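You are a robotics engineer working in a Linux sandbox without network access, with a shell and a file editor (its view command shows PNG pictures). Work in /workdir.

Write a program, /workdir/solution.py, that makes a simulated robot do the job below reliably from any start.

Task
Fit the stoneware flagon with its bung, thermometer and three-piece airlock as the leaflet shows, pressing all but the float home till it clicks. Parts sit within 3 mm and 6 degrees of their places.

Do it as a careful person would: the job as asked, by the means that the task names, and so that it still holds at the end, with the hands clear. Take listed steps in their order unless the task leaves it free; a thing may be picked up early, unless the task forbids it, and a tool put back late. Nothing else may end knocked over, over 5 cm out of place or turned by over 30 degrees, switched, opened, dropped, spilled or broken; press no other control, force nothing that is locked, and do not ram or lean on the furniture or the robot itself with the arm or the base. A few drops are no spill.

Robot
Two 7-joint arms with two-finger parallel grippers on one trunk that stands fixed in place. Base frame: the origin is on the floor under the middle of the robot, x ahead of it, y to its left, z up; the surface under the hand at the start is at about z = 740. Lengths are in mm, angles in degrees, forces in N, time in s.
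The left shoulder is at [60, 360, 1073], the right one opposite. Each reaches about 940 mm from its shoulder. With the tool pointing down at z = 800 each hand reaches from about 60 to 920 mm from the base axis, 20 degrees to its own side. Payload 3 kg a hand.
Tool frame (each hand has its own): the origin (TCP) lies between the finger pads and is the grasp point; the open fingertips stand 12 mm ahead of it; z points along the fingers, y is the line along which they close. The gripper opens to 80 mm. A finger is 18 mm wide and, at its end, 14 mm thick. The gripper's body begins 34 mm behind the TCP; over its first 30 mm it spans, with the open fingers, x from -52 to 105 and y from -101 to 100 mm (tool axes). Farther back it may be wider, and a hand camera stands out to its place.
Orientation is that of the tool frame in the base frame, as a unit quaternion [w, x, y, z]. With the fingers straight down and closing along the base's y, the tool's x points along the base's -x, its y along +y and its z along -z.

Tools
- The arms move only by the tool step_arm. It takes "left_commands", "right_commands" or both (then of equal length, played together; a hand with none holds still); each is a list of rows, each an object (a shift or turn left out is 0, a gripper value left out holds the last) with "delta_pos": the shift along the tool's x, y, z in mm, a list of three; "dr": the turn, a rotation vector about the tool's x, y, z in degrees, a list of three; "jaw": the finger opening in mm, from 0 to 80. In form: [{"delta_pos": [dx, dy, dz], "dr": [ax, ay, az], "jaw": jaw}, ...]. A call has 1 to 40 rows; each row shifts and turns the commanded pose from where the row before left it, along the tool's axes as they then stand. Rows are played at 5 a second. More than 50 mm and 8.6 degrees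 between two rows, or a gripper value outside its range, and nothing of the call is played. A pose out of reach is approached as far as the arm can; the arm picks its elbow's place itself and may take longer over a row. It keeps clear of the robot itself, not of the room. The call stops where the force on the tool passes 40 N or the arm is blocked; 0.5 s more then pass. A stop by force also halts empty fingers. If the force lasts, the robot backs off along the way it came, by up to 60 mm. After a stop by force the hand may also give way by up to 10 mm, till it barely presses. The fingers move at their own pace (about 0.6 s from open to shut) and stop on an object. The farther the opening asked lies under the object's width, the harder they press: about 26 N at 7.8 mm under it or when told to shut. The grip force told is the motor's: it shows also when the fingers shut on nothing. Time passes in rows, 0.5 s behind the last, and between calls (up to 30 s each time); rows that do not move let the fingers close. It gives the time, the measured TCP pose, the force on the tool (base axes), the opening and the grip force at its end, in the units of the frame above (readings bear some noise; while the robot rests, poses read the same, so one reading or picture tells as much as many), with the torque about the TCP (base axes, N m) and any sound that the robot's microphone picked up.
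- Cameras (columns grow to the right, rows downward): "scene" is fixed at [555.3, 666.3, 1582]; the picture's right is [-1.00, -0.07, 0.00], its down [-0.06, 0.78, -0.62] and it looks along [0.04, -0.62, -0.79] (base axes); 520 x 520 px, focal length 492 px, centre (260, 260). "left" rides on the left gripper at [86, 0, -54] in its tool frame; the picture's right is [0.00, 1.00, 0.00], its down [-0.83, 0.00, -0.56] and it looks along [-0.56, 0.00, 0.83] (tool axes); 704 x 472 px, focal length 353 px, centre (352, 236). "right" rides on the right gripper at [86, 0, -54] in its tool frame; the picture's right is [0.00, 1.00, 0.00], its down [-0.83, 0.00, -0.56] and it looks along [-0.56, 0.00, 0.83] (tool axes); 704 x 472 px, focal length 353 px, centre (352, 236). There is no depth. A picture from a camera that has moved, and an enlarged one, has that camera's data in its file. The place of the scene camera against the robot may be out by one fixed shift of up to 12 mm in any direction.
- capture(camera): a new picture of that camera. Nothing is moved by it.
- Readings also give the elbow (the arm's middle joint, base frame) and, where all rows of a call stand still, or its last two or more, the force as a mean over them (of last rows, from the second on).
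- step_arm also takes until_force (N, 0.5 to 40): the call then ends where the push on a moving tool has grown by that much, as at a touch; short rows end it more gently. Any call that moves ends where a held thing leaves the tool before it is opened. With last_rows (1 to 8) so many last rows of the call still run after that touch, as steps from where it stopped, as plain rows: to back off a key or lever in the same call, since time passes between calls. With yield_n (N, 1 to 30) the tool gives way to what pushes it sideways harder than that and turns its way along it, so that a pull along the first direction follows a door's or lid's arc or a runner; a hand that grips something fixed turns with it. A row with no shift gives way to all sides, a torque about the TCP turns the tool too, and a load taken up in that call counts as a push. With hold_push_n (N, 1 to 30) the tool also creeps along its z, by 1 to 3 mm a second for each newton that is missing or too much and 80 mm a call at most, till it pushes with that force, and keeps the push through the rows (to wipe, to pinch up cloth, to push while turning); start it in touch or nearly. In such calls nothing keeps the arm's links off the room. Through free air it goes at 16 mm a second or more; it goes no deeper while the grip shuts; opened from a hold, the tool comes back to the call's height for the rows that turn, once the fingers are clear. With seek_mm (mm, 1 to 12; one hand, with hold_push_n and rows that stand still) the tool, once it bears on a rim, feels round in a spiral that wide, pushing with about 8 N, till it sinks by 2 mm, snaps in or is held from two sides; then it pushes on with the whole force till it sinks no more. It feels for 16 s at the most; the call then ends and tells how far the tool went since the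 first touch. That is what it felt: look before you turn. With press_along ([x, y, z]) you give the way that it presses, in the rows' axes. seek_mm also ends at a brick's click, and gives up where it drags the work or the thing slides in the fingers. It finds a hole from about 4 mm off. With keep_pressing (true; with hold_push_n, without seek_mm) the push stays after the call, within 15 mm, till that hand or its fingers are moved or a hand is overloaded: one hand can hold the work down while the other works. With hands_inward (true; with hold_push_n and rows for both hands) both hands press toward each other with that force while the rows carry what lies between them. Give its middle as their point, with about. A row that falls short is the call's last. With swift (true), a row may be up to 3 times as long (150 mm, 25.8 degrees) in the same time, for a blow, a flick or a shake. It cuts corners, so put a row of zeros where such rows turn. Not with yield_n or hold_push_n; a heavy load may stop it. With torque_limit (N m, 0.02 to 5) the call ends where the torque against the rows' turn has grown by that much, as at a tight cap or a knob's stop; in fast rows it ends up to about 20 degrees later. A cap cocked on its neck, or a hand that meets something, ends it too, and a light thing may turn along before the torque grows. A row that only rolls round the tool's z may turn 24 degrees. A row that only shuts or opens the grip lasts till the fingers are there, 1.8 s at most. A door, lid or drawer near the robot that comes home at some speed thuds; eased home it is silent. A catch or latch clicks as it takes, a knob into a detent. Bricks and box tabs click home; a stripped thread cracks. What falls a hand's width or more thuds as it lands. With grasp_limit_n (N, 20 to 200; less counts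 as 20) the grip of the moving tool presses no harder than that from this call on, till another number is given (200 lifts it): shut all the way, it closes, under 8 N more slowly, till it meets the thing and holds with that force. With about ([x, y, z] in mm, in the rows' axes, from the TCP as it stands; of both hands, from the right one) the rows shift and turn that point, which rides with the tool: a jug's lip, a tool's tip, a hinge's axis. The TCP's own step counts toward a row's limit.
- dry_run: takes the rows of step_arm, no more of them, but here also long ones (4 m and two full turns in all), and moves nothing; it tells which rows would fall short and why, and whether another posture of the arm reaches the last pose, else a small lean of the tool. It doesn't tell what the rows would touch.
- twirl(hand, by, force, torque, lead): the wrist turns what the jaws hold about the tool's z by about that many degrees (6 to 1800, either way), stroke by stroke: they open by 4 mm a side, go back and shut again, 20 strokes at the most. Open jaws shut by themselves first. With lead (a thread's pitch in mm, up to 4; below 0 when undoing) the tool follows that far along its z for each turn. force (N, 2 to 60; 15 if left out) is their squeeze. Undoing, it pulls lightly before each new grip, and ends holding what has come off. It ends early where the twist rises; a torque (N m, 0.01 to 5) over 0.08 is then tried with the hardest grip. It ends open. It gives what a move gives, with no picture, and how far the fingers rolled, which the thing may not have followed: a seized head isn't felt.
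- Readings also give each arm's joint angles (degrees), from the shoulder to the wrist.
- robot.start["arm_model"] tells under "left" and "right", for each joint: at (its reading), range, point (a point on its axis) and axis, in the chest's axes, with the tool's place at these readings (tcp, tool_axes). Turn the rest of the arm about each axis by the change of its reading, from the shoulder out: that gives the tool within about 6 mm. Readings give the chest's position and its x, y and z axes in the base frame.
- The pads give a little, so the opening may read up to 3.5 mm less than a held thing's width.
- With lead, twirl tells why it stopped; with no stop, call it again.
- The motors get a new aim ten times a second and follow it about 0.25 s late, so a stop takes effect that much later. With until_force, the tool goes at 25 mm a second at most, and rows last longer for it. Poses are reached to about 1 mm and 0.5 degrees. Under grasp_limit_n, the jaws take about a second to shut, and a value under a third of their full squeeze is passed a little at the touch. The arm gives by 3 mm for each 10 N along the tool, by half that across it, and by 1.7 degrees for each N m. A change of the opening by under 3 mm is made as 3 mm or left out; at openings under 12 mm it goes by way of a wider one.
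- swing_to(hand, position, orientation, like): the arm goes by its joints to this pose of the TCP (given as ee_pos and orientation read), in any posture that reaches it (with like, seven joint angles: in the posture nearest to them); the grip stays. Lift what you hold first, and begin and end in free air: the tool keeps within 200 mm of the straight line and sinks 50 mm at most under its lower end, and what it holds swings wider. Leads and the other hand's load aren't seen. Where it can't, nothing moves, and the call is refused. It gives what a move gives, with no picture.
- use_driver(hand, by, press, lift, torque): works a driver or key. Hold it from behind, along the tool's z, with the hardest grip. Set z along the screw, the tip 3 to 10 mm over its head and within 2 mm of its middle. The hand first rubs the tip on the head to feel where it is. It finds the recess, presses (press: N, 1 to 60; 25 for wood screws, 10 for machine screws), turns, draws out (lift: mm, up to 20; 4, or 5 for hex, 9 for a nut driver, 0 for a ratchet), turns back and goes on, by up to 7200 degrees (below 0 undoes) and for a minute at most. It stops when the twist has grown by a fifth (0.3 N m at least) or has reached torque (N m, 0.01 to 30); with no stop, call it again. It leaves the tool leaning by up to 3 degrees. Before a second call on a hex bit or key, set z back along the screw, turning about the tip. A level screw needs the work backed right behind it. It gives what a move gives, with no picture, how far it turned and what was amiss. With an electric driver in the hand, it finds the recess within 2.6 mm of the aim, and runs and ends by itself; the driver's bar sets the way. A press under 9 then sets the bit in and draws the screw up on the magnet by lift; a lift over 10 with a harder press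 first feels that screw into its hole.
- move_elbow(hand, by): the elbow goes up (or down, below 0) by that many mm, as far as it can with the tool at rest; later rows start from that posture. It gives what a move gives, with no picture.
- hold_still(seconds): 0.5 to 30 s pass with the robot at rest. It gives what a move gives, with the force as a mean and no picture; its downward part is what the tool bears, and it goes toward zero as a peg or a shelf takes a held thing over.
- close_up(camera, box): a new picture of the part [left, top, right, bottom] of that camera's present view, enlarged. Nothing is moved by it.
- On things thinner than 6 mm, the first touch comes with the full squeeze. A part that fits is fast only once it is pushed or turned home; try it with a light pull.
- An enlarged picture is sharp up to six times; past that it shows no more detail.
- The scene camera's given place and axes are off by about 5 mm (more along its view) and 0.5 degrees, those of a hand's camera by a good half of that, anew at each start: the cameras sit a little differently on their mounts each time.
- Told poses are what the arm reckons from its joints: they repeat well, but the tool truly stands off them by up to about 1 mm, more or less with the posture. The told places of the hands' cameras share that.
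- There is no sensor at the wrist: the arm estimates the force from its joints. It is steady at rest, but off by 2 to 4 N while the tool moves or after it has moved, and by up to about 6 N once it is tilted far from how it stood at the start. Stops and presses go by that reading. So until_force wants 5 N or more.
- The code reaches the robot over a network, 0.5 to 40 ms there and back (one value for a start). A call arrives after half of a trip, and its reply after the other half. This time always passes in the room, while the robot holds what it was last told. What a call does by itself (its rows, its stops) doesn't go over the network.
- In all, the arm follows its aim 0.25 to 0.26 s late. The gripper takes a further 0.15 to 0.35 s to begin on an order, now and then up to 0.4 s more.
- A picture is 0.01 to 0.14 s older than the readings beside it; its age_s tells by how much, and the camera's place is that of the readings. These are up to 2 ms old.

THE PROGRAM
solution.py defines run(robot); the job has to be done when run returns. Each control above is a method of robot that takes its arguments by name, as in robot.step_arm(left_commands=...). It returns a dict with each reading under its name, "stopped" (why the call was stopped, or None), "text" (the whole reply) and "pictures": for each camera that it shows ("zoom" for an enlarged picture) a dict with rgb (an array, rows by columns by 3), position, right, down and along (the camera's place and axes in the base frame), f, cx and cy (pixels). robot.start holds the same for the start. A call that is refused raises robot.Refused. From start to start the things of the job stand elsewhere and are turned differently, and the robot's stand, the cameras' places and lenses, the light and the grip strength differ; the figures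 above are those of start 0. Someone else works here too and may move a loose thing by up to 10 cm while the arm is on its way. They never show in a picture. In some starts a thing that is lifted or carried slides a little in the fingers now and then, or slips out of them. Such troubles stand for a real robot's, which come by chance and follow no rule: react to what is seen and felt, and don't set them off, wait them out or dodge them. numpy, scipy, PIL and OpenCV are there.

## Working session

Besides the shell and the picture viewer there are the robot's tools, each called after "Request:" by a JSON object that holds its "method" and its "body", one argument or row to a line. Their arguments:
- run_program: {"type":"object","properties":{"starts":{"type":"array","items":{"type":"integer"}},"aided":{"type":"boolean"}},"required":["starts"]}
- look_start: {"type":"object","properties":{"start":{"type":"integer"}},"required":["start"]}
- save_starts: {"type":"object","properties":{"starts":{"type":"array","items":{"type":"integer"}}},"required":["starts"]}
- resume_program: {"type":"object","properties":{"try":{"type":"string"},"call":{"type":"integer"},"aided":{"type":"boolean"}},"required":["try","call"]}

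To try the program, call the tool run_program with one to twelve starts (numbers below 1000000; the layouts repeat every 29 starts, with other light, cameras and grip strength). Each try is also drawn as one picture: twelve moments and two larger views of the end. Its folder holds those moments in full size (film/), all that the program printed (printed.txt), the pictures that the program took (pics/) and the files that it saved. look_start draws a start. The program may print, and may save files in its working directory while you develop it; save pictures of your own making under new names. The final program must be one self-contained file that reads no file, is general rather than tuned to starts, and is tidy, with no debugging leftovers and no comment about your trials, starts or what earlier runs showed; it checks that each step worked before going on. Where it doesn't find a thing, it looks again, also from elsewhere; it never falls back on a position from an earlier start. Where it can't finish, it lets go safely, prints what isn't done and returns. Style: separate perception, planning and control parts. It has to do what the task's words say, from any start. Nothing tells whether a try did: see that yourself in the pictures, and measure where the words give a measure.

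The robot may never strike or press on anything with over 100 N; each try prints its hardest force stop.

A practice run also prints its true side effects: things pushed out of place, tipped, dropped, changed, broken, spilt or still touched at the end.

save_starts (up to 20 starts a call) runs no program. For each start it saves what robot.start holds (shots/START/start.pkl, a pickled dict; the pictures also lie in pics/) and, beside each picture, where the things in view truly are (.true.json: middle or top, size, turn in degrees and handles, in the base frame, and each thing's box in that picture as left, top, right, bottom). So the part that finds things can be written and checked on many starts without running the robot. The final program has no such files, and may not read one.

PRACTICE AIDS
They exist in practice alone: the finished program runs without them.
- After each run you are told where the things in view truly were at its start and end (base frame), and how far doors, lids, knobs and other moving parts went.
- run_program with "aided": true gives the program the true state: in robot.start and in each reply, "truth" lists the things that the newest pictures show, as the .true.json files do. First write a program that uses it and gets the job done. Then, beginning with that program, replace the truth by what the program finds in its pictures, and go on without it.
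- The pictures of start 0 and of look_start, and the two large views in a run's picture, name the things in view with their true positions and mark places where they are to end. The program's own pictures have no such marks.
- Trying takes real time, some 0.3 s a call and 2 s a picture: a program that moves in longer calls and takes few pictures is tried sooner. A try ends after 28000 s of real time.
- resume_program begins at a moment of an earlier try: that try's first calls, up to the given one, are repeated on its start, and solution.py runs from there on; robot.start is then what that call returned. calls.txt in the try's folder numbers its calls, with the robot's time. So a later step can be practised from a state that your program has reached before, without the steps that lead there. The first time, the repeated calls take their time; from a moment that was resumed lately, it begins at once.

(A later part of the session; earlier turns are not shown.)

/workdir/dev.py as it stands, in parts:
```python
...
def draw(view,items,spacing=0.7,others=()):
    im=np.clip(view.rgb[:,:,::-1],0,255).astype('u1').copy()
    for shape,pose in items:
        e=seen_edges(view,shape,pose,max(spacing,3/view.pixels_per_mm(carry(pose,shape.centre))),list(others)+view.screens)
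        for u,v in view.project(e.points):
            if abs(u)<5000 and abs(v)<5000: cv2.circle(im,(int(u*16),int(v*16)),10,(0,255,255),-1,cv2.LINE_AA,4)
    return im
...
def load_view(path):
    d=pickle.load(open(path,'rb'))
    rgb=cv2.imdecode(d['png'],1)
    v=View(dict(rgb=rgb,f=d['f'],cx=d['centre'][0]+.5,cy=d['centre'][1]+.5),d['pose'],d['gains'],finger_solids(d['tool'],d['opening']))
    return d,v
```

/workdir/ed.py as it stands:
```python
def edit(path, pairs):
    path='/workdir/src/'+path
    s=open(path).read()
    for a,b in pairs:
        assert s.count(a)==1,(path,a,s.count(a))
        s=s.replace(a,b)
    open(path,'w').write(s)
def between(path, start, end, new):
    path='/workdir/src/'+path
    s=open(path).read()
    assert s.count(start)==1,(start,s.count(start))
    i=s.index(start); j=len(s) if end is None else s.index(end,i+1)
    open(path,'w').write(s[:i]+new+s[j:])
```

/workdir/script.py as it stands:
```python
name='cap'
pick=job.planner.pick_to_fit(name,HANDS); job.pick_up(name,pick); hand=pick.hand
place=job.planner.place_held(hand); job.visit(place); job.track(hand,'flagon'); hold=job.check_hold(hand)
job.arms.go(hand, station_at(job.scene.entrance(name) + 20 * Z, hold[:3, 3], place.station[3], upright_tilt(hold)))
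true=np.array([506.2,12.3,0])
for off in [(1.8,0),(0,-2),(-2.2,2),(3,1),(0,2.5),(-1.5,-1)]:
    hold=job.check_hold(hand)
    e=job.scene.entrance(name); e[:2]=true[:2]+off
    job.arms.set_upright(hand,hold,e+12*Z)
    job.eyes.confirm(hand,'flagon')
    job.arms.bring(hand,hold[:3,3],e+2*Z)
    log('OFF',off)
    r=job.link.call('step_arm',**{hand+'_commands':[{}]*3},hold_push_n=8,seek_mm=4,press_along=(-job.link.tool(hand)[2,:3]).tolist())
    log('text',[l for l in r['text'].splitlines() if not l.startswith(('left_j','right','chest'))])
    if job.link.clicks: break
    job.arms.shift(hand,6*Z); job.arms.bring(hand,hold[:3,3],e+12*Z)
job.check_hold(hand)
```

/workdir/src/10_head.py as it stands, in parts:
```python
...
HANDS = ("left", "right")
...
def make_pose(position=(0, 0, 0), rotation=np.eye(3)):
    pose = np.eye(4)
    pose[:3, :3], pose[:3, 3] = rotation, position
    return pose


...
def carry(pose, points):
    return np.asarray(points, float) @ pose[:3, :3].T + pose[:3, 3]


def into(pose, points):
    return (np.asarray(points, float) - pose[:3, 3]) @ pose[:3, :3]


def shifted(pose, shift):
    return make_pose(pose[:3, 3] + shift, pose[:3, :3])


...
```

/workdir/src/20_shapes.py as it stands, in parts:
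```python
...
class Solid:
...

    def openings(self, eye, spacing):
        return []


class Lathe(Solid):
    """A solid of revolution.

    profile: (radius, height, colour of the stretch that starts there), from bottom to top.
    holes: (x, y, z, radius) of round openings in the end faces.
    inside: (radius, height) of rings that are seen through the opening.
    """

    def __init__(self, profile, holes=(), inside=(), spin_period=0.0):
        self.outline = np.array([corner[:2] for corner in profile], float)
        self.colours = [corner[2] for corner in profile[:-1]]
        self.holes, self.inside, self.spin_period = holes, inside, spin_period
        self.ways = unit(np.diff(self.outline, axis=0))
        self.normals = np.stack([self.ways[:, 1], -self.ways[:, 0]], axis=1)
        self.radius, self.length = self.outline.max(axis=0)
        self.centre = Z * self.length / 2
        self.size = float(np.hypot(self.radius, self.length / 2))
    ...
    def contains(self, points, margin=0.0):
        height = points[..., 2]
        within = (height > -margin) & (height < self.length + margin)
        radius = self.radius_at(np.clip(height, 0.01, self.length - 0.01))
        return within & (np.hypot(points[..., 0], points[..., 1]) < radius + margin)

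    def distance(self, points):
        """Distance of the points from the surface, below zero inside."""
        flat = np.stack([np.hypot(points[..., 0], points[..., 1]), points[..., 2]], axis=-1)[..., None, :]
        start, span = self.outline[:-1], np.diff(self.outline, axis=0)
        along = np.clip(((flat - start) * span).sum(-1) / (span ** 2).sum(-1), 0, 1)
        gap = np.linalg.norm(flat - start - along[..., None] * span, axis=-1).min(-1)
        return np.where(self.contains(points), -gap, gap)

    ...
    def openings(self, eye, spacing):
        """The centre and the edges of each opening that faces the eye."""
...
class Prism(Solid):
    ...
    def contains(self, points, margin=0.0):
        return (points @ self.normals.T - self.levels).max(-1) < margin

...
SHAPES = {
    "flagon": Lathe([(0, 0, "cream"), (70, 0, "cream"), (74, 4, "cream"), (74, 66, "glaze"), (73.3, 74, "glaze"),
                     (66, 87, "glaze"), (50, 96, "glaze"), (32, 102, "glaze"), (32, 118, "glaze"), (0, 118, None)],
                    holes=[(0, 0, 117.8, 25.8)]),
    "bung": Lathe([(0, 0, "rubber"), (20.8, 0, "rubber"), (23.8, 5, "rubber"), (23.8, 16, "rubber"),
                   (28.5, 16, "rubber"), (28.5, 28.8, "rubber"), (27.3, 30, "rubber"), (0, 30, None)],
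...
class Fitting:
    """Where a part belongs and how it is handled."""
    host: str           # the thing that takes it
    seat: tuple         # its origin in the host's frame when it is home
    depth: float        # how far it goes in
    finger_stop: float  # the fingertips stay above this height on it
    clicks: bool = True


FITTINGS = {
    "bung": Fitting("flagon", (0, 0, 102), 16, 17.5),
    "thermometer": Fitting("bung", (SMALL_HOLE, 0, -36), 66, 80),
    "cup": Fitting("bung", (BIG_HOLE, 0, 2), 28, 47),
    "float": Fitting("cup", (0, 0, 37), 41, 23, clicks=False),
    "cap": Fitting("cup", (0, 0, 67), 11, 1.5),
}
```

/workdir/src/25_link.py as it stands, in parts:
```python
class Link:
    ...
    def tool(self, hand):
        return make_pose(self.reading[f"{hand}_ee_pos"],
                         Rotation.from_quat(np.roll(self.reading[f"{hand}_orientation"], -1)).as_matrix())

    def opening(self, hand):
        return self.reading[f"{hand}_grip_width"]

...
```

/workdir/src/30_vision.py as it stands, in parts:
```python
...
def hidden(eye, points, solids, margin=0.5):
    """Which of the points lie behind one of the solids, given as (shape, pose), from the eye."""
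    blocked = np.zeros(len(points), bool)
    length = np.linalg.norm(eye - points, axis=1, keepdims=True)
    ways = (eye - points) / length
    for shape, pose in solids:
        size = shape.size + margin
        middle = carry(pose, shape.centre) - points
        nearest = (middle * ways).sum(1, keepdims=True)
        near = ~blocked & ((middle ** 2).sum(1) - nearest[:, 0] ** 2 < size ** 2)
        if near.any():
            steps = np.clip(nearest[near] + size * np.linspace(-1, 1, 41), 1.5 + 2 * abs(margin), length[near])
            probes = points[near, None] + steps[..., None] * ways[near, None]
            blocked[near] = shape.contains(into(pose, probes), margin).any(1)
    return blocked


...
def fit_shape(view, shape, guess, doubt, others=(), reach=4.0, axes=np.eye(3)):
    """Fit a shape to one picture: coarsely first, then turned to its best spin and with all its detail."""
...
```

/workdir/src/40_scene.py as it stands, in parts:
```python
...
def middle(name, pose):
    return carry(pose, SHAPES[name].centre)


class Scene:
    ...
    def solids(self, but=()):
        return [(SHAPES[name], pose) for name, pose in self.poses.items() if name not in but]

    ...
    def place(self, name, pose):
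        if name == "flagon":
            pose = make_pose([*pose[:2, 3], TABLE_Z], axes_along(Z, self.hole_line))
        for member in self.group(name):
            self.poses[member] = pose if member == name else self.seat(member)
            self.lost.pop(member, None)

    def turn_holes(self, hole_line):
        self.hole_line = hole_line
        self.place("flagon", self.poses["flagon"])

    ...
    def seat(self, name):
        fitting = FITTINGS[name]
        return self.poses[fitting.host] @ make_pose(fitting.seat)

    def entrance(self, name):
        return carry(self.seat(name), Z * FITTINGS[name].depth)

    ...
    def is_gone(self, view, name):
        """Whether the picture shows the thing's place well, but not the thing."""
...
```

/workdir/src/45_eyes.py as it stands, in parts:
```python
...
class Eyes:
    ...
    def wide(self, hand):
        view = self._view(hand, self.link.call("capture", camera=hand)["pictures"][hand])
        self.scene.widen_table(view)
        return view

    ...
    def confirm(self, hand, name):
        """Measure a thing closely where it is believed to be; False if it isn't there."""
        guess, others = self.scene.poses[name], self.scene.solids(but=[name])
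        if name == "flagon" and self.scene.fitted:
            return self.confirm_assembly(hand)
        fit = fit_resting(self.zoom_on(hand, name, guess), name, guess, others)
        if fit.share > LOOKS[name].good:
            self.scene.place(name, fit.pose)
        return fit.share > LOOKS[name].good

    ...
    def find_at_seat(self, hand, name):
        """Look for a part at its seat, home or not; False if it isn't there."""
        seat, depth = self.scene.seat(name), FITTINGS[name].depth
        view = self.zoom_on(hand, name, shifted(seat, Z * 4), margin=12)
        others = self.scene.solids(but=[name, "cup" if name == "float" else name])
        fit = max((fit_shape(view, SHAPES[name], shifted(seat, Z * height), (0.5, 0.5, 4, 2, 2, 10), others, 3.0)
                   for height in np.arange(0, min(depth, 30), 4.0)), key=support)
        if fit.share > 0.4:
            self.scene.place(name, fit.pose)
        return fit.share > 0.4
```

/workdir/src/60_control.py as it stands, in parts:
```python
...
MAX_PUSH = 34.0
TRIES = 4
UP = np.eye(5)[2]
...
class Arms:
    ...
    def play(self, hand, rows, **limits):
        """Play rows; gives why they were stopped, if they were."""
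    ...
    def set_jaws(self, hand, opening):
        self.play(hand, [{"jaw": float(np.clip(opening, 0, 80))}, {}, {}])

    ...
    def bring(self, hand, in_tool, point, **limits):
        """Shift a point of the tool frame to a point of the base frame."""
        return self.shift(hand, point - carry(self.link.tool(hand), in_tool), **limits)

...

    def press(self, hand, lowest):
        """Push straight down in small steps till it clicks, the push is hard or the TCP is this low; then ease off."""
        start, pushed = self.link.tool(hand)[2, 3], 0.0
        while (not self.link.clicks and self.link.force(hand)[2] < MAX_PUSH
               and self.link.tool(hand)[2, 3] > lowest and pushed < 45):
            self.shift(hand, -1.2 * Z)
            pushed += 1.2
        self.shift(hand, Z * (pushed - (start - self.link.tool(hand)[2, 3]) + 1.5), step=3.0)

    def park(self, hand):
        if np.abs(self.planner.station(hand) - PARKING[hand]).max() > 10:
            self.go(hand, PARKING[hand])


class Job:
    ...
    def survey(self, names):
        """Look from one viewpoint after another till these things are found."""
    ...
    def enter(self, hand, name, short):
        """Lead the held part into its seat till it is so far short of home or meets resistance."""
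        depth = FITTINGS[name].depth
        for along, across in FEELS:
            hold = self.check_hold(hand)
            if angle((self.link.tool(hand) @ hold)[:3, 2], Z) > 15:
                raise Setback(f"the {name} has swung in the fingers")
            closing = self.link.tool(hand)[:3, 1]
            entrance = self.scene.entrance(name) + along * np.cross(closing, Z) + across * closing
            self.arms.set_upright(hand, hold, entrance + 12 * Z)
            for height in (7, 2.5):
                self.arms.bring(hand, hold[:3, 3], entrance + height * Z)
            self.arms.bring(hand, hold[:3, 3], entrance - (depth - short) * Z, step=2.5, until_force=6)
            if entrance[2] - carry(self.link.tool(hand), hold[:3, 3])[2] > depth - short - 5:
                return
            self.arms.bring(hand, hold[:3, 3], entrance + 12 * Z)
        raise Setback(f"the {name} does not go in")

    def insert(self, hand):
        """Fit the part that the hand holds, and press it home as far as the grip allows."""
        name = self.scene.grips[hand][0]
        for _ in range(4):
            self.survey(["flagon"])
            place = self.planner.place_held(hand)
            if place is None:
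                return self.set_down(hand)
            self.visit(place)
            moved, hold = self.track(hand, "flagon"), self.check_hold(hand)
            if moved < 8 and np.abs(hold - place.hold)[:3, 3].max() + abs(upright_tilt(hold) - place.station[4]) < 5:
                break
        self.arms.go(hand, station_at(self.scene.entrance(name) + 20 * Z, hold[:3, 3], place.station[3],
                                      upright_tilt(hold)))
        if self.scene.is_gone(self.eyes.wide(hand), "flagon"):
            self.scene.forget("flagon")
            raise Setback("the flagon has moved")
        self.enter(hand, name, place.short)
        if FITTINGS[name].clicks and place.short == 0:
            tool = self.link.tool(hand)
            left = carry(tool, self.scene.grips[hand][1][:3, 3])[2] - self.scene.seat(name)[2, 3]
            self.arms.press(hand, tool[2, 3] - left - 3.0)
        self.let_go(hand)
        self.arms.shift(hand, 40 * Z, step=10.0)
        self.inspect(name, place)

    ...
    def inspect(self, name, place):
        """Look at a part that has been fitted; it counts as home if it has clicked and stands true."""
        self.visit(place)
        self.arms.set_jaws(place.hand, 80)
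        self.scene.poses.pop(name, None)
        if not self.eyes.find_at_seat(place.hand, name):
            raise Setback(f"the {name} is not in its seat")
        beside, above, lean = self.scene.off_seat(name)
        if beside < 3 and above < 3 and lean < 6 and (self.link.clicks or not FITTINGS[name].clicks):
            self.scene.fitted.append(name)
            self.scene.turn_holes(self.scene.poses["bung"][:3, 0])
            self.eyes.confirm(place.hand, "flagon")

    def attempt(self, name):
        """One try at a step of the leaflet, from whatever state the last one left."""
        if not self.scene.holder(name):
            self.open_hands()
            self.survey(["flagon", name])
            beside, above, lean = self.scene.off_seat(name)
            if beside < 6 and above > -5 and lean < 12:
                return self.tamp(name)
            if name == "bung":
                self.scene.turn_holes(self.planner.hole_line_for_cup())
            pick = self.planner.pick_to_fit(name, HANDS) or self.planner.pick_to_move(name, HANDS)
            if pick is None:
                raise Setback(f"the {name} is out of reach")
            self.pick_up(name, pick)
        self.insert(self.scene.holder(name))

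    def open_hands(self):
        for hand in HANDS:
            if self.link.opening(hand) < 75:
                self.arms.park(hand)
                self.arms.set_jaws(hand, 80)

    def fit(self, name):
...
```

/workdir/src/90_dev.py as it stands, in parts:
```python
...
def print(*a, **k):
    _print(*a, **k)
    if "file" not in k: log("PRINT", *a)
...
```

```bash
cd /workdir && rm -f resume.pkl script.py && ls runs && ls runs/018_start3 | head -80 && cut -c1-200 runs/018_start3/log.txt | grep -v "  step" | head -120
```

```text
002_start0
003_start0
004_start0
005_start0
006_start0
007_start0
008_start0
009_start0
010_start0
010_start13
010_start18
010_start3
011_start0
012_start0
013_start0
013_start1
013_start2
013_start3
013_start4
013_start5
014_start3
015_start3
016_start3
017_start3
018_start3
019_start3
calls.txt
film
film.png
log.txt
o0013_leaflet.jpg
o0014_flagon.jpg
o0015_block.jpg
o0016_bung.jpg
o0017_cap.jpg
o0018_thermometer.jpg
o0021_cup.jpg
o0022_float.jpg
o0035_thermometer.jpg
o0036_cup.jpg
o0044_bung.jpg
o0048_bung.jpg
o0052_bung.jpg
o0057_flagon.jpg
o0058_bung.jpg
o0062_bung.jpg
o0083_bung.jpg
o0084_flagon.jpg
o0122_thermometer.jpg
o0126_thermometer.jpg
o0130_thermometer.jpg
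o0135_flagon.jpg
o0136_thermometer.jpg
o0140_thermometer.jpg
o0161_thermometer.jpg
o0162_flagon.jpg
o0176_cup.jpg
o0179_cup.jpg
o0183_cup.jpg
o0188_flagon.jpg
o0189_cup.jpg
o0194_cup.jpg
o0212_cup.jpg
o0213_flagon.jpg
o0231_float.jpg
o0234_float.jpg
o0238_float.jpg
o0243_flagon.jpg
o0244_float.jpg
o0248_float.jpg
o0258_float.jpg
o0259_flagon.jpg
o0266_cap.jpg
o0268_cap.jpg
o0272_cap.jpg
o0277_flagon.jpg
o0278_cap.jpg
o0282_cap.jpg
o0288_cap.jpg
o0294_cap.jpg
o0300_cap.jpg
o0306_cap.jpg
o0321_cap.jpg
o0322_flagon.jpg
pics
printed.txt
solution.py
state0036_bung.pkl
state0084_thermometer.pkl
state0162_cup.pkl
state0213_float.pkl
state0259_cap.pkl
v0044.pkl
v0048.pkl
v0052.pkl
v0057.pkl
v0058.pkl
v0062.pkl
v0083.pkl
v0084.pkl
v0122.pkl
v0126.pkl
v0130.pkl
v0135.pkl
v0136.pkl
v0140.pkl
[3 t6]   dry 2 every row is in reach
[11 t13] calibrate ('left',) True
[13 t13] search leaflet True shares [1.0] n 62 [960.8 124.4 828.3]  
[14 t13] search flagon True shares [0.59] n 352 [499.5   3.6 799. ] ERR [ 1.5 -1.4  0. ] tilt 0.0/0 
[15 t13] search block True shares [0.99] n 184 [ 662.8 -185.   758. ]  
[16 t13] search bung True shares [0.84, 0.31, 0.16] n 311 [692.5  84.  755. ] ERR [ 1.5 -1.   0. ] tilt 0.0/0 
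[17 t13] search cap True shares [0.88, 0.43, 0.19] n 513 [566.3 248.5 746.5] ERR [ 0.3 -1.5 -0.5] tilt 0.0/0 
[18 t13] search thermometer False shares [0.16] n 147 [ 773.6 -341.4  745.6] ERR [ 102.6 -124.4  -54.4] tilt 86.9/2 
[21 t13] search cup False shares [0.21, 0.22, 0.08] n 185 [1081.2  378.7  756.3] ERR [535.2 638.7   0.3] tilt 90.2/90 
[22 t13] search float True shares [0.76, 1.0, 1.0, 0.76, 0.79, 0.54] n 195 [788.7 135.6 759. ] ERR [ 1.7 -0.4  0. ] tilt 0.0/0 
[25 t25]   dry 2 every row is in reach
[33 t32] calibrate ('right',) True
[35 t32] search thermometer True shares [0.81] n 125 [ 668.8 -216.1  800.5] ERR [-2.2  0.9  0.5] tilt 2.0/2 
[36 t32] search cup True shares [0.84, 0.07] n 317 [ 545.2 -259.4  755.2] ERR [-0.8  0.6 -0.8] tilt 89.4/90 
[36 t32] ATTEMPT bung
[36 t32] PLAN hole_line_for_cup () [-0.7 -0.7 -0. ] 0.2s
[37 t32]   dry 12 every row is in reach
[37 t32] PLAN pick_to_fit ('bung', ('left', 'right')) (np.float64(1.7), 'left', array([ 692.5,   84. ,  769.5, -105. ,    0. ]), 'theta', 0, 'short', 0.0) 0.9s
[44 t47] confirm bung True shares [0.97] n 246 [690.3  85.5 755.1] ERR [-0.7  0.5  0.1] tilt 0.0/0 
[48 t54] confirm bung True shares [0.81] n 306 [690.8  85.4 755.3] ERR [-0.2  0.4  0.3] tilt 0.1/0 
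[52 t58] measure_hold bung True shares [0.79, 0.42, 0.79, 0.79, 0.79, 0.43, 0.44] n 287 [690.3  85.3 785.1] ERR [0.3 0.3 0.1] tilt 0.3/0 pad [-0.1 -0.3 26.9] tip [-0.3 -0.1 29.9] tilt 0.3 roll -0.3
[53 t58]   dry 6 every row is in reach
[53 t58] PLAN place_held ('left',) (np.float64(3.1), 'left', array([499.4,   3.8, 871.9,   0. ,   0.3]), 'theta', 0, 'short', 0) 0.8s
[57 t67] confirm flagon True shares [0.5] n 214 [498.2   4.5 799. ] ERR [ 0.2 -0.5 -0. ] tilt 0.1/0 
[58 t67] measure_hold bung True shares [0.72, 0.73, 0.46, 0.72, 0.46, 0.72, 0.45] n 289 [536.4   2.7 992.9] ERR [ 0.4 -0.3 -0.1] tilt 0.3/1 pad [-0.2 -0.1 26.6] tip [-0.  -0.1 29.6] tilt 0.3 roll -0.3
[62 t71] measure_hold bung True shares [0.76, 0.47, 0.46, 0.59, 0.75, 0.46, 0.76] n 291 [497.4   4.4 892.6] ERR [ 0.4 -0.6  0.6] tilt 0.4/1 pad [-0.5 -0.9 26.2] tip [-0.4 -0.9 29.2] tilt 0.5 roll -0.3
[83 t93] find_at_seat bung True shares [1.0, 0.99, 0.99, 1.0] n 246 [498.1   4.5 858.1] ERR [ 0.1 -0.5  1.1] tilt 0.9/0 off seat [-0.1  0.   1.1]
[84 t93] confirm flagon True shares [0.89] n 246 [498.6   4.6 799. ] ERR [ 0.6 -0.4  0. ] tilt 0.0/0 holes -141.8 true -142.0 ERR [ 0.6 -0.4  0. ] tilt 0.0/0
[84 t93] ATTEMPT thermometer
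[85 t93]   dry 10 right hand would fall short: row 7, 8, 9, 10 (row 7: the arm would meet the other arm; short by 121.0 mm and 1.0 degrees; no clear posture reaches the last pose from here; it does wi
[86 t93]   dry 10 right hand would fall short: row 7, 8, 9, 10 (row 7: the arm would meet the other arm; short by 113.0 mm and 1.0 degrees; no clear posture reaches the last pose from here; it does wi
[87 t93]   dry 10 right hand would fall short: row 7, 8, 9, 10 (row 7: the arm would meet the other arm; short by 126.0 mm and 1.0 degrees; no clear posture reaches the last pose from here; it does wi
[88 t93]   dry 10 right hand would fall short: row 7, 8, 9, 10 (row 7: the arm would meet the other arm; short by 121.0 mm and 6.0 degrees; no clear posture reaches the last pose from here; it does wi
[89 t93]   dry 10 right hand would fall short: row 7, 8, 9, 10 (row 7: the arm would meet the other arm; short by 128.0 mm and 7.0 degrees; no clear posture reaches the last pose from here; it does wi
[90 t93]   dry 10 right hand would fall short: row 7, 8, 9, 10 (row 7: the arm would meet the other arm; short by 113.0 mm and 6.0 degrees; no clear posture reaches the last pose from here; it does wi
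[91 t93]   dry 10 right hand would fall short: row 7, 8, 9, 10 (row 7: the arm would meet the other arm; short by 113.0 mm and 6.0 degrees; no clear posture reaches the last pose from here; it does wi
[92 t93]   dry 10 right hand would fall short: row 7, 8, 9, 10 (row 7: the arm would meet the other arm; short by 159.0 mm and 1.0 degrees; no clear posture reaches the last pose from here)
[93 t93]   dry 10 right hand would fall short: row 7, 8, 9, 10 (row 7: the arm would meet the other arm; short by 106.0 mm and 1.0 degrees; no clear posture reaches the last pose from here; it does wi
[94 t93]   dry 10 right hand would fall short: row 7, 8, 9, 10 (row 7: the arm would meet the other arm; short by 128.0 mm and 13.0 degrees; no clear posture reaches the last pose from here; it does w
[95 t93]   dry 10 right hand would fall short: row 7, 8, 9, 10 (row 7: the arm would meet the other arm; short by 120.0 mm and 6.0 degrees; no clear posture reaches the last pose from here; it does wi
[96 t93]   dry 10 right hand would fall short: row 7, 8, 9, 10 (row 7: the arm would meet the other arm; short by 126.0 mm and 1.0 degrees; no clear posture reaches the last pose from here)
[97 t93]   dry 10 right hand would fall short: row 7, 8, 9, 10 (row 7: the arm would meet the other arm; short by 121.0 mm and 13.0 degrees; no clear posture reaches the last pose from here; it does w
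[98 t93]   dry 10 right hand would fall short: row 7, 8, 9, 10 (row 7: the arm would meet the other arm; short by 131.0 mm and 7.0 degrees; no clear posture reaches the last pose from here; it does wi
[99 t93]   dry 11 right hand would fall short: row 8, 9, 10, 11 (row 8: the arm would meet the other arm; short by 175.0 mm and 1.0 degrees; no clear posture reaches the last pose from here)
[100 t93]   dry 10 right hand would fall short: row 7, 8, 9, 10 (row 7: the arm would meet the other arm; short by 131.0 mm and 1.0 degrees; no clear posture reaches the last pose from here; it does w
[101 t93]   dry 10 right hand would fall short: row 7, 8, 9, 10 (row 7: the arm would meet the other arm; short by 60.0 mm and 0.0 degrees; no clear posture reaches the last pose from here; it does wi
[102 t93]   dry 10 right hand would fall short: row 7, 8, 9, 10 (row 7: the arm would meet the other arm; short by 154.0 mm and 8.0 degrees; no clear posture reaches the last pose from here)
[103 t93]   dry 10 right hand would fall short: row 7, 8, 9, 10 (row 7: the arm would meet the other arm; short by 177.0 mm and 8.0 degrees; no clear posture reaches the last pose from here)
[104 t93]   dry 10 right hand would fall short: row 7, 8, 9, 10 (row 7: the arm would meet the other arm; short by 78.0 mm and 0.0 degrees; no clear posture reaches the last pose from here; it does wi
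[105 t93]   dry 10 right hand would fall short: row 7, 8, 9, 10 (row 7: the arm would meet the other arm; short by 126.0 mm and 6.0 degrees; no clear posture reaches the last pose from here; it does w
[106 t93]   dry 11 right hand would fall short: row 8, 9, 10, 11 (row 8: the arm would meet the other arm; short by 45.0 mm and 0.0 degrees; no clear posture reaches the last pose from here; it does w
[107 t93]   dry 10 right hand would fall short: row 7, 8, 9, 10 (row 7: the arm would meet the other arm; short by 64.0 mm and 4.0 degrees; no clear posture reaches the last pose from here; it does wi
[108 t93]   dry 10 right hand would fall short: row 7, 8, 9, 10 (row 7: the arm would meet the other arm; short by 113.0 mm and 12.0 degrees; no clear posture reaches the last pose from here; it does 
[109 t93]   dry 10 right hand would fall short: row 7, 8, 9, 10 (row 7: the arm would meet the other arm; short by 138.0 mm and 8.0 degrees; no clear posture reaches the last pose from here)
[110 t93]   dry 10 right hand would fall short: row 7, 8, 9, 10 (row 7: the arm would meet the other arm; short by 125.0 mm and 7.0 degrees; no clear posture reaches the last pose from here)
[111 t93]   dry 10 right hand would fall short: row 7, 8, 9, 10 (row 7: the arm would meet the other arm; short by 46.0 mm and 3.0 degrees; no clear posture reaches the last pose from here; it does wi
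[112 t93]   dry 10 right hand would fall short: row 7, 8, 9, 10 (row 7: the arm would meet the other arm; short by 106.0 mm and 6.0 degrees; no clear posture reaches the last pose from here; it does w
[113 t93]   dry 10 right hand would fall short: row 7, 8, 9, 10 (row 7: the arm would meet the other arm; short by 94.0 mm and 1.0 degrees; no clear posture reaches the last pose from here)
[114 t93]   dry 11 right hand would fall short: row 8, 9, 10, 11 (row 8: the arm would meet the other arm; short by 159.0 mm and 9.0 degrees; no clear posture reaches the last pose from here)
[114 t93] PLAN pick_to_fit ('thermometer', ('left', 'right')) None 16.0s
[115 t93]   dry 5 every row is in reach
[115 t93] PLAN pick_to_move ('thermometer', ('left', 'right')) (np.float64(1.3), 'right', array([ 669.3, -217.1,  836. ,   30. ,    0. ]), 'theta', 0, 'short', 0.0) 0.4s
[122 t109] confirm thermometer True shares [0.85] n 113 [ 670.3 -217.2  800.5] ERR [-0.7 -0.2  0.5] tilt 2.2/2 
[126 t114] confirm thermometer True shares [0.77] n 122 [ 671.  -217.1  799.9] ERR [-0.  -0.1 -0.1] tilt 2.3/2 
[130 t118] measure_hold thermometer True shares [0.83, 0.74, 0.83, 0.83, 0.72, 0.73, 0.58] n 127 [ 670.8 -217.5  844.8] ERR [-0.2 -0.5 -1.2] tilt 1.2/1 pad [ 0.  -0.1 88.9] tip [ 0.2  1.6 91.9] tilt -
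[131 t118]   dry 5 every row is in reach
[131 t118] PLAN place_held ('right',) (np.float64(0.5), 'right', array([486. ,  -7.3, 897.9,  30. ,  -0.2]), 'theta', 0, 'short', 0) 0.5s
[135 t124] confirm flagon True shares [0.96] n 246 [497.3   4.9 799. ] ERR [-0.7 -0.1 -0. ] tilt 0.0/0 holes -141.9 true -142.0 ERR [-0.7 -0.1 -0. ] tilt 0.0/0
[136 t124] measure_hold thermometer True shares [0.79, 0.66, 0.53, 0.55, 0.43, 0.69, 0.53] n 125 [516.9  12.8 984.9] ERR [-0.1 -0.2 -1.1] tilt 0.3/0 pad [-0.2  0.1 89. ] tip [ 0.2  0.3 92. ] tilt -0.2
[140 t127] measure_hold thermometer True shares [0.8, 0.57, 0.7, 0.65, 0.57, 0.64, 0.54] n 126 [484.2  -5.3 948.7] ERR [ 0.2  0.7 -1.3] tilt 0.1/0 pad [-0.3 -0.3 88.9] tip [-0.1  0.4 91.9] tilt -0.2 r
[161 t152] find_at_seat thermometer True shares [0.66, 0.65, 0.65, 0.53, 0.52, 0.29, 0.28, 0.11] n 86 [483.5  -6.2 862.7] ERR [-0.5 -0.2 -0.3] tilt 0.1/0 off seat [-0.5 -0.6  0.2]
[162 t152] confirm flagon True shares [0.81] n 220 [496.8   4.3 799. ] ERR [-0.2 -0.7  0. ] tilt 0.0/0 holes -141.4 true -142.0 ERR [-0.2 -0.7  0. ] tilt 0.0/0
[162 t152] ATTEMPT cup
[163 t152]   dry 16 left hand would fall short: row 1, 2, 3, 4, 5, 6, 7, 8, 9, 10, 11, 12, 13, 14, 15, 16 (row 1: the arm would meet the other arm; short by 38.0 mm and 4.0 degrees; another posture of
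[164 t152]   dry 16 left hand would fall short: row 1, 2, 3, 4, 5, 6, 7, 8, 9, 10, 11, 12, 13, 14, 15, 16 (row 1: the arm would meet the other arm; short by 38.0 mm and 4.0 degrees; another posture of
[165 t152]   dry 16 left hand would fall short: row 1, 2, 3, 4, 5, 6, 7, 8, 9, 10, 11, 12, 13, 14, 15, 16 (row 1: the arm would meet the other arm; short by 38.0 mm and 4.0 degrees; another posture of
[166 t152]   dry 15 left hand would fall short: row 1, 2, 3, 4, 5, 6, 7, 8, 9, 10, 11, 12, 13, 14, 15 (row 1: the arm would meet the other arm; short by 65.0 mm and 6.0 degrees; another posture of the
[167 t152]   dry 15 left hand would fall short: row 1, 2, 3, 4, 5, 6, 7, 8, 9, 10, 11, 12, 13, 14, 15 (row 1: the arm would meet the other arm; short by 65.0 mm and 6.0 degrees; another posture of the
[168 t152]   dry 16 left hand would fall short: row 1, 2, 3, 4, 5, 6, 7, 8, 9, 10, 11, 12, 13, 14, 15, 16 (row 1: the arm would meet the other arm; short by 15.0 mm and 2.0 degrees; another posture of
[169 t152]   dry 16 left hand would fall short: row 1, 2, 3, 4, 5, 6, 7, 8, 9, 10, 11, 12, 13, 14, 15, 16 (row 1: the arm would meet the other arm; short by 15.0 mm and 2.0 degrees; another posture of
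[170 t152]   dry 12 every row is in reach
[170 t152] PLAN pick_to_fit ('cup', ('left', 'right')) (np.float64(3.6), 'right', array([ 537.7, -238.8,  758. ,  110. ,   30. ]), 'theta', -59, 'short', 0.0) 14.3s
[176 t165] confirm cup True shares [0.98] n 249 [ 546.4 -260.7  756. ] ERR [ 0.4 -0.7 -0. ] tilt 90.1/90 
[179 t171] confirm cup True shares [0.96] n 233 [ 546.3 -260.   755.5] ERR [ 0.3  0.  -0.5] tilt 90.5/90 
[183 t175] measure_hold cup True shares [0.95, 0.96, 0.95, 0.95, 0.95, 0.96, 0.95] n 195 [ 545.7 -260.4  785.3] ERR [-0.3 -0.4 -0.7] tilt 90.6/90 pad [ 0.8  0.1 59.3] tip [51.9 -0.7 31.7] tilt -60.3 r
[184 t175]   dry 6 every row is in reach
[184 t175] PLAN place_held ('right',) (np.float64(4.4), 'right', array([504.9,  10.2, 904.8,  75. , -60.3]), 'theta', -60, 'short', 0) 0.7s
[188 t182] confirm flagon True shares [0.68] n 214 [496.6   3.2 799. ] ERR [-0.4 -1.8 -0. ] tilt 0.0/0 holes -141.7 true -142.0 ERR [-0.4 -1.8 -0. ] tilt 0.0/0
[189 t182] measure_hold cup True shares [0.9, 0.9, 0.9, 0.9, 0.89, 0.89, 0.9] n 196 [ 496.   -29.  1004.8] ERR [ 0.  -0.  -0.2] tilt 35.1/35 pad [ 1.5  0.3 58.7] tip [51.7 -0.8 30.8] tilt -60.3 roll 0
[194 t189] measure_hold cup True shares [0.78, 0.77, 0.77, 0.79, 0.79, 0.79, 0.77] n 192 [505.   10.8 928.7] ERR [-1.  -1.2 -1.3] tilt 1.6/1 pad [ 1.3  0.1 60.3] tip [53.7 -0.6 30.5] tilt -61.6 roll 0
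[212 t210] find_at_seat cup True shares [0.71, 0.71, 0.74, 0.27, 0.23, 0.37, 0.38] n 272 [506.4  11.2 881.9] ERR [-0.6 -0.8 -1.1] tilt 0.2/0 off seat [ 0.4  0.6 -1. ]
[213 t210] confirm flagon True shares [0.63] n 370 [496.9   3.1 799. ] ERR [-0.1 -0.9 -0. ] tilt 0.0/0 holes -141.4 true -142.0 ERR [-0.1 -0.9 -0. ] tilt 0.0/0
[213 t210] ATTEMPT float
[214 t210]   dry 10 left hand would fall short: row 7, 8, 9, 10 (row 7: the arm would meet the other arm; short by 46.0 mm and 2.0 degrees; no clear posture reaches the last pose from here; it does wi
[215 t210]   dry 10 left hand would fall short: row 7, 8, 9, 10 (row 7: the arm would meet the other arm; short by 49.0 mm and 4.0 degrees; no clear posture reaches the last pose from here; it does wi
[216 t210]   dry 10 left hand would fall short: row 7, 8, 9, 10 (row 7: the arm would meet the other arm; short by 43.0 mm and 0.0 degrees; no clear posture reaches the last pose from here; it does wi
[217 t210]   dry 10 left hand would fall short: row 7, 8, 9, 10 (row 7: the arm would meet the other arm; short by 52.0 mm and 7.0 degrees; no clear posture reaches the last pose from here; it does wi
[218 t210]   dry 10 left hand would fall short: row 7, 8, 9, 10 (row 7: the arm would meet the other arm; short by 56.0 mm and 11.0 degrees; no clear posture reaches the last pose from here; it does w
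[219 t210]   dry 10 left hand would fall short: row 7, 8, 9, 10 (row 7: the arm would meet the other arm; short by 28.0 mm and 3.0 degrees; no clear posture reaches the last pose from here; it does wi
[220 t210]   dry 10 left hand would fall short: row 7, 8, 9, 10 (row 7: the arm would meet the other arm; short by 32.0 mm and 5.0 degrees; no clear posture reaches the last pose from here; it does wi
[221 t210]   dry 10 left hand would fall short: row 7, 8, 9, 10 (row 7: the arm would meet the other arm; short by 33.0 mm and 2.0 degrees; no clear posture reaches the last pose from here; it does wi
[222 t210]   dry 10 left hand would fall short: row 7, 8, 9, 10 (row 7: the arm would meet the other arm; short by 32.0 mm and 6.0 degrees; no clear posture reaches the last pose from here; it does wi
[223 t210]   dry 11 every row is in reach
[223 t210] PLAN pick_to_fit ('float', ('left', 'right')) (np.float64(1.3), 'left', array([788.2, 136.2, 776.9, -45. , -15. ]), 'theta', -15, 'short', 0.0) 7.8s
[231 t228] confirm float True shares [1.0] n 196 [787.  135.9 759. ] ERR [-0.  -0.1  0. ] tilt 0.0/0 
[234 t234] confirm float True shares [0.99] n 192 [787.3 135.9 759.1] ERR [ 0.3 -0.1  0.1] tilt 0.0/0 
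[238 t238] measure_hold float True shares [0.98, 0.99, 0.99, 0.99, 0.99, 0.99, 0.99] n 136 [786.8 136.8 790. ] ERR [-0.2 -0.2  0. ] tilt 0.7/0 pad [-0.1 -0.4 33. ] tip [ 8.8 -0.3 34.8] tilt -15.8 roll
[239 t238]   dry 5 every row is in reach
[239 t238] PLAN place_held ('left',) (np.float64(10.4), 'left', array([505.2,  10.6, 937.3,  15. , -15.8]), 'theta', -16, 'short', 20.5) 0.6s
[243 t245] confirm flagon True shares [0.72] n 385 [498.    3.5 799. ] ERR [ 1.  -0.5  0. ] tilt 0.1/0 holes -141.4 true -142.0 ERR [ 0.9 -0.4  0. ] tilt 0.1/0
[244 t245] measure_hold float True shares [0.97, 0.23, 0.39, 0.61, 0.43, 0.59, 0.6] n 134 [ 502.3    8.3 1058.4] ERR [0.3 0.3 0.4] tilt 0.8/1 pad [-0.1 -0.3 32.7] tip [ 8.6 -0.3 34.6] tilt -15.5 roll 
[248 t249] measure_hold float True shares [0.96, 0.58, 0.23, 0.96, 0.96, 0.96, 0.96] n 137 [507.6  11.1 961.5] ERR [0.6 0.1 0.5] tilt 0.1/0 pad [-0.2 -0.5 33. ] tip [ 8.5 -0.4 34.9] tilt -15.3 roll -0
[258 t261] find_at_seat float True shares [0.44, 0.45, 0.38, 0.39, 0.38, 0.38, 0.41, 0.4] n 181 [507.3   9.9 899.7] ERR [ 1.3 -1.1 -0.3] tilt 0.4/0 off seat [-0.1 -1.  -0.3]
[259 t261] confirm flagon True shares [0.75] n 341 [497.9   3.3 799. ] ERR [ 0.9 -0.7  0. ] tilt 0.1/0 holes -141.5 true -142.0 ERR [ 0.9 -0.7  0. ] tilt 0.1/0
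[259 t261] ATTEMPT cap
[260 t261]   dry 10 every row is in reach
[260 t261] PLAN pick_to_fit ('cap', ('left', 'right')) (np.float64(1.7), 'left', array([566.3, 248.5, 753.5,   0. ,   0. ]), 'theta', 0, 'short', 0.0) 0.9s
[266 t272] confirm cap True shares [0.88] n 514 [566.  249.2 746.5] ERR [-0.  -0.8 -0.5] tilt 0.0/0 
[268 t278] confirm cap True shares [0.8] n 514 [565.9 249.4 746.6] ERR [-0.1 -0.6 -0.4] tilt 0.0/0 
[272 t282] measure_hold cap True shares [0.67, 0.4, 0.4, 0.4, 0.27, 0.27, 0.66] n 473 [565.6 249.6 776.4] ERR [ 0.6 -0.4  0.4] tilt 0.4/0 pad [-0.3  0.4 10.7] tip [-0.5 -0.3 13.7] tilt 0.4 roll 0.3
```

View /workdir/start0/pics/000_scene.png

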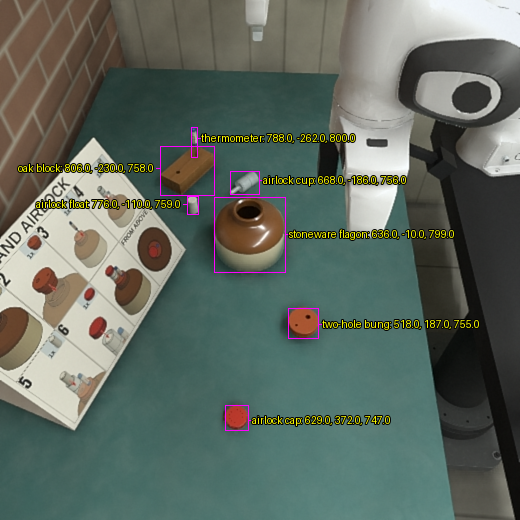

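```bash
cd /workdir && cat > /tmp/e1.py <<'EOF'
import sys; sys.path.insert(0,'/workdir')
from ed import *
edit('20_shapes.py', [
('''    def openings(self, eye, spacing):
        return []

''','''    def openings(self, eye, spacing):
        return []

    def blocks_view(self, points, margin):
        return self.contains(points, margin)

'''),
('''    inside: (radius, height) of rings that are seen through the opening.
    """

    def __init__(self, profile, holes=(), inside=(), spin_period=0.0):''',
'''    inside: (radius, height) of rings that are seen through the opening; the first is the edge of its floor.
    """

    def __init__(self, profile, holes=(), inside=(), spin_period=0.0):'''),
('''    def distance(self, points):
        """Distance of the points from the surface, below zero inside."""''',
'''    def blocks_view(self, points, margin):
        bore, floor = self.inside[0] if self.inside else (0, 0)
        hollow = (np.hypot(points[..., 0], points[..., 1]) < bore - margin) & (points[..., 2] > floor + margin)
        return self.contains(points, margin) & ~hollow

    def distance(self, points):
        """Distance of the points from the surface, below zero inside."""'''),
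('''    "cap": Fitting("cup", (0, 0, 67), 11, 1.5),''','''    "cap": Fitting("cup", (0, 0, 68.5), 9.2, 1.5, snug=True),'''),
('''    clicks: bool = True
''','''    clicks: bool = True
    snug: bool = False  # it has next to no lead-in, so its seat is felt for
'''),
])
edit('30_vision.py', [('shape.contains(into(pose, probes), margin).any(1)','shape.blocks_view(into(pose, probes), margin).any(1)')])
edit('45_eyes.py', [('''self.scene.solids(but=[name, "cup" if name == "float" else name])''','self.scene.solids(but=[name])')])
edit('60_control.py', [
('TRIES = 4','TRIES = 6'),
('''    def press(self, hand, lowest):''','''    def feel_in(self, hand):
        """Bear down lightly and feel round till the held part sinks onto its seat."""
        self.play(hand, [{}] * 3, hold_push_n=8, seek_mm=4, press_along=(-self.link.tool(hand)[2, :3]).tolist())

    def press(self, hand, lowest):'''),
('''            self.arms.bring(hand, hold[:3, 3], entrance - (depth - short) * Z, step=2.5, until_force=6)
            if entrance[2] - carry(self.link.tool(hand), hold[:3, 3])[2] > depth - short - 5:
                return
''','''            if FITTINGS[name].snug:
                self.arms.feel_in(hand)
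            else:
                self.arms.bring(hand, hold[:3, 3], entrance - (depth - short) * Z, step=2.5, until_force=6)
            if entrance[2] - carry(self.link.tool(hand), hold[:3, 3])[2] > depth - short - 5:
                return
'''),
('''        if self.scene.is_gone(self.eyes.wide(hand), "flagon"):
''','''        if not self.eyes.confirm(hand, "flagon") and self.scene.is_gone(self.eyes.wide(hand), "flagon"):
'''),
('''            self.scene.turn_holes(self.scene.poses["bung"][:3, 0])
            self.eyes.confirm(place.hand, "flagon")
''','''            self.scene.turn_holes(self.scene.poses["bung"][:3, 0])
'''),
('''            self.open_hands()
            self.survey(["flagon", name])
''','''            self.survey(["flagon", name])
            self.rest_hands()
'''),
('''    def open_hands(self):
        for hand in HANDS:
            if self.link.opening(hand) < 75:
                self.arms.park(hand)
                self.arms.set_jaws(hand, 80)
''','''    def rest_hands(self):
        for hand in HANDS:
            self.arms.park(hand)
            if self.link.opening(hand) < 75:
                self.arms.set_jaws(hand, 80)
'''),
])
EOF
python3 /tmp/e1.py && ./mk.sh && cat > t20.py <<'EOF'
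from dev import *
d,v=load_view('runs/018_start3/v0258.pkl')
poses=d['poses']; seat=poses['cup']@make_pose(FITTINGS['float'].seat)
others=[(SHAPES[n],p) for n,p in poses.items() if n!='float']
ims=[]
for h in (0,4,8,12):
    f=fit_shape(v,SHAPES['float'],shifted(seat,Z*h),(0.5,0.5,4,2,2,10),others,3.0)
    print(h,f.share,f.count,middle('float',f.pose))
    ims.append(draw(v,[(SHAPES['float'],f.pose)],others=others))
cv2.imwrite('v/a.png',np.hstack(ims[:2]))
d,v=load_view('runs/018_start3/v0212.pkl')
for h in (0,4,8,12):
    f=fit_shape(v,SHAPES['float'],shifted(seat,Z*h),(0.5,0.5,4,2,2,10),others,3.0)
    print('empty',h,f.share,f.count,middle('float',f.pose))
EOF
python3 t20.py
```

```text
1807 solution.py
0 0.8846153846153846 78 [507.48  10.15 899.42]
4 0.8846153846153846 78 [507.4   10.11 899.63]
8 0.5892857142857143 112 [507.71  10.22 911.22]
12 0.6071428571428571 112 [507.62  10.18 911.43]
empty 0 0.05714285714285714 70 [507.37  10.94 901.92]
empty 4 0.30952380952380953 84 [507.69  10.84 907.42]
empty 8 0.3132530120481928 83 [507.59  10.83 907.47]
empty 12 0.45121951219512196 82 [506.46  11.06 907.81]
```

View /workdir/v/a.png

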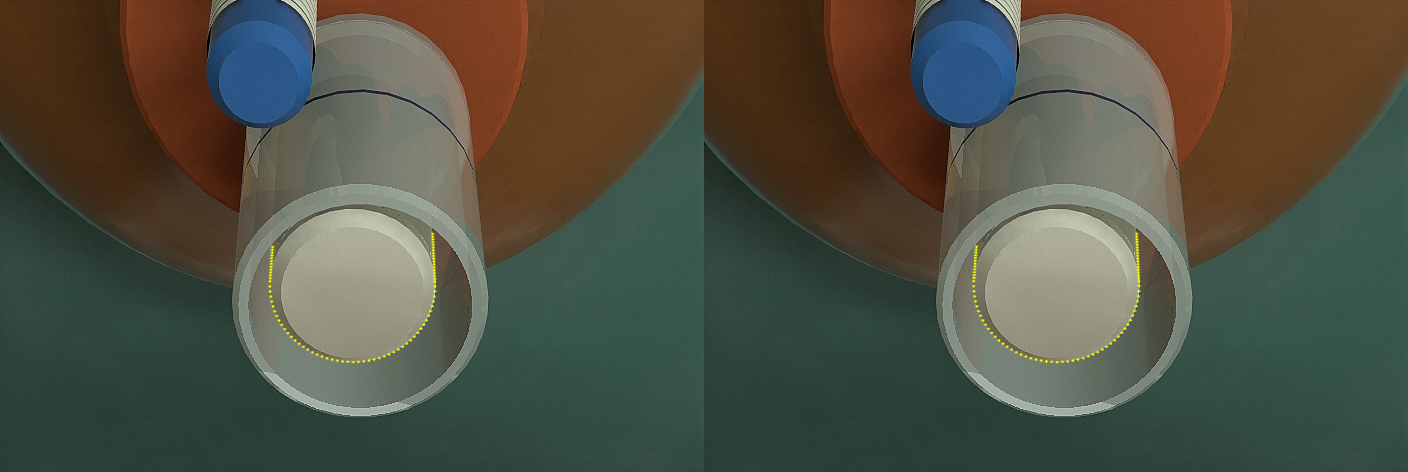

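Request:
{"method": "run_program", "body": {
  "starts": [0,1,2,4],
  "aided": true
}}

```text
start 0: the program ran to its end; ended at 335 s after 230 calls; force stops 0; side effects: none; picture: runs/020_start0/film.png
truly, at the start (base frame, mm): stoneware flagon middle [636.0, -10.0, 799.0], turned -31.0 degrees; airlock float middle [776.0, -110.0, 759.0], turned -88.0 degrees; two-hole bung middle [518.0, 187.0, 755.0], turned 42.0 degrees; thermometer middle [788.0, -262.0, 800.0], turned -120.0 degrees; airlock cup middle [668.0, -186.0, 756.0], turned 139.0 degrees; airlock cap middle [629.0, 372.0, 747.0], turned 54.0 degrees; oak block middle [806.0, -230.0, 758.0], turned -120.0 degrees
truly, at the end (base frame, mm): stoneware flagon middle [636.0, -10.0, 799.0], turned -30.0 degrees; airlock float middle [776.0, -110.0, 759.0], turned -88.0 degrees; two-hole bung middle [636.0, -10.0, 857.0], turned 122.0 degrees; thermometer middle [627.0, 5.0, 863.0], turned -118.0 degrees; airlock cup middle [642.0, -20.0, 883.0], turned -33.0 degrees; airlock cap middle [629.0, 372.0, 747.0], turned 54.0 degrees
float: the right hand did not arrive (None)
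float: the right hand did not arrive (None)
float: the right hand did not arrive (None)
float: the right hand did not arrive (None)
float: the fingers did not get round the float
float: the fingers did not get round the float
Not fitted: float, cap

start 1: the program ran to its end; ended at 216 s after 164 calls; force stops 0; side effects: none; picture: runs/020_start1/film.png
truly, at the start (base frame, mm): stoneware flagon middle [701.0, -81.0, 799.0], turned 74.0 degrees; airlock float middle [390.0, 30.0, 759.0], turned -40.0 degrees; two-hole bung middle [701.0, 174.0, 755.0], turned 178.0 degrees; thermometer middle [739.0, -358.0, 800.0], turned -104.0 degrees; airlock cup middle [522.0, -120.0, 756.0], turned -17.0 degrees; airlock cap middle [556.0, 22.0, 747.0], turned -113.0 degrees; oak block middle [747.0, -322.0, 758.0], turned -104.0 degrees
truly, at the end (base frame, mm): stoneware flagon middle [701.0, -81.0, 799.0], turned 74.0 degrees; airlock float middle [390.0, 30.0, 759.0], turned -40.0 degrees; two-hole bung middle [701.0, -81.0, 857.0], turned -93.0 degrees; thermometer middle [701.0, -98.0, 863.0], turned -103.0 degrees; airlock cup middle [544.0, -59.0, 756.0], turned 160.0 degrees; airlock cap middle [556.0, 22.0, 747.0], turned -113.0 degrees
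cup: the cup is not between the fingers
cup: the cup is out of reach
cup: the cup is out of reach
cup: the cup is out of reach
cup: the cup is out of reach
cup: the cup is out of reach
Not fitted: cup, float, cap

start 2: the program ran to its end; ended at 177 s after 147 calls; force stops 0; side effects: none; picture: runs/020_start2/film.png
truly, at the start (base frame, mm): stoneware flagon middle [604.0, 107.0, 799.0], turned -111.0 degrees; airlock float middle [679.0, 246.0, 759.0], turned -51.0 degrees; two-hole bung middle [641.0, 317.0, 755.0], turned 18.0 degrees; thermometer middle [626.0, -115.0, 800.0], turned -77.0 degrees; airlock cup middle [746.0, -91.0, 756.0], turned -38.0 degrees; airlock cap middle [565.0, 418.0, 747.0], turned 9.0 degrees; oak block middle [617.0, -79.0, 758.0], turned -77.0 degrees
truly, at the end (base frame, mm): stoneware flagon middle [604.0, 107.0, 799.0], turned -112.0 degrees; airlock float middle [679.0, 246.0, 759.0], turned -51.0 degrees; two-hole bung middle [604.0, 107.0, 857.0], turned 32.0 degrees; thermometer middle [618.0, 116.0, 863.0], turned -79.0 degrees; airlock cup middle [746.0, -91.0, 756.0], turned -38.0 degrees; airlock cap middle [565.0, 418.0, 747.0], turned 9.0 degrees
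cup: the right hand did not arrive (None)
cup: the right hand did not arrive (None)
cup: the right hand did not arrive (None)
cup: the right hand did not arrive (None)
cup: the right hand did not arrive (None)
cup: the right hand did not arrive (None)
Not fitted: cup, float, cap

start 4: the program ran to its end; ended at 317 s after 235 calls; force stops 0; side effects: none; picture: runs/020_start4/film.png
truly, at the start (base frame, mm): stoneware flagon middle [467.0, 16.0, 799.0], turned 89.0 degrees; airlock float middle [628.0, 233.0, 759.0], turned 16.0 degrees; two-hole bung middle [707.0, 84.0, 755.0], turned -81.0 degrees; thermometer middle [602.0, -287.0, 800.0], turned -116.0 degrees; airlock cup middle [725.0, -188.0, 756.0], turned 171.0 degrees; airlock cap middle [805.0, -36.0, 747.0], turned -94.0 degrees; oak block middle [618.0, -254.0, 758.0], turned -116.0 degrees
truly, at the end (base frame, mm): stoneware flagon middle [467.0, 16.0, 799.0], turned 88.0 degrees; airlock float middle [480.0, 16.0, 900.0], turned 20.0 degrees; two-hole bung middle [467.0, 16.0, 857.0], turned 169.0 degrees; thermometer middle [450.0, 20.0, 863.0], turned -117.0 degrees; airlock cup middle [479.0, 14.0, 883.0], turned -13.0 degrees; airlock cap middle [805.0, -36.0, 747.0], turned -94.0 degrees
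bung: the bung is not between the fingers
float: the top of the float is out of reach
float: the top of the float is out of reach
float: the top of the float is out of reach
float: the top of the float is out of reach
float: the top of the float is out of reach
Not fitted: float, cap
```

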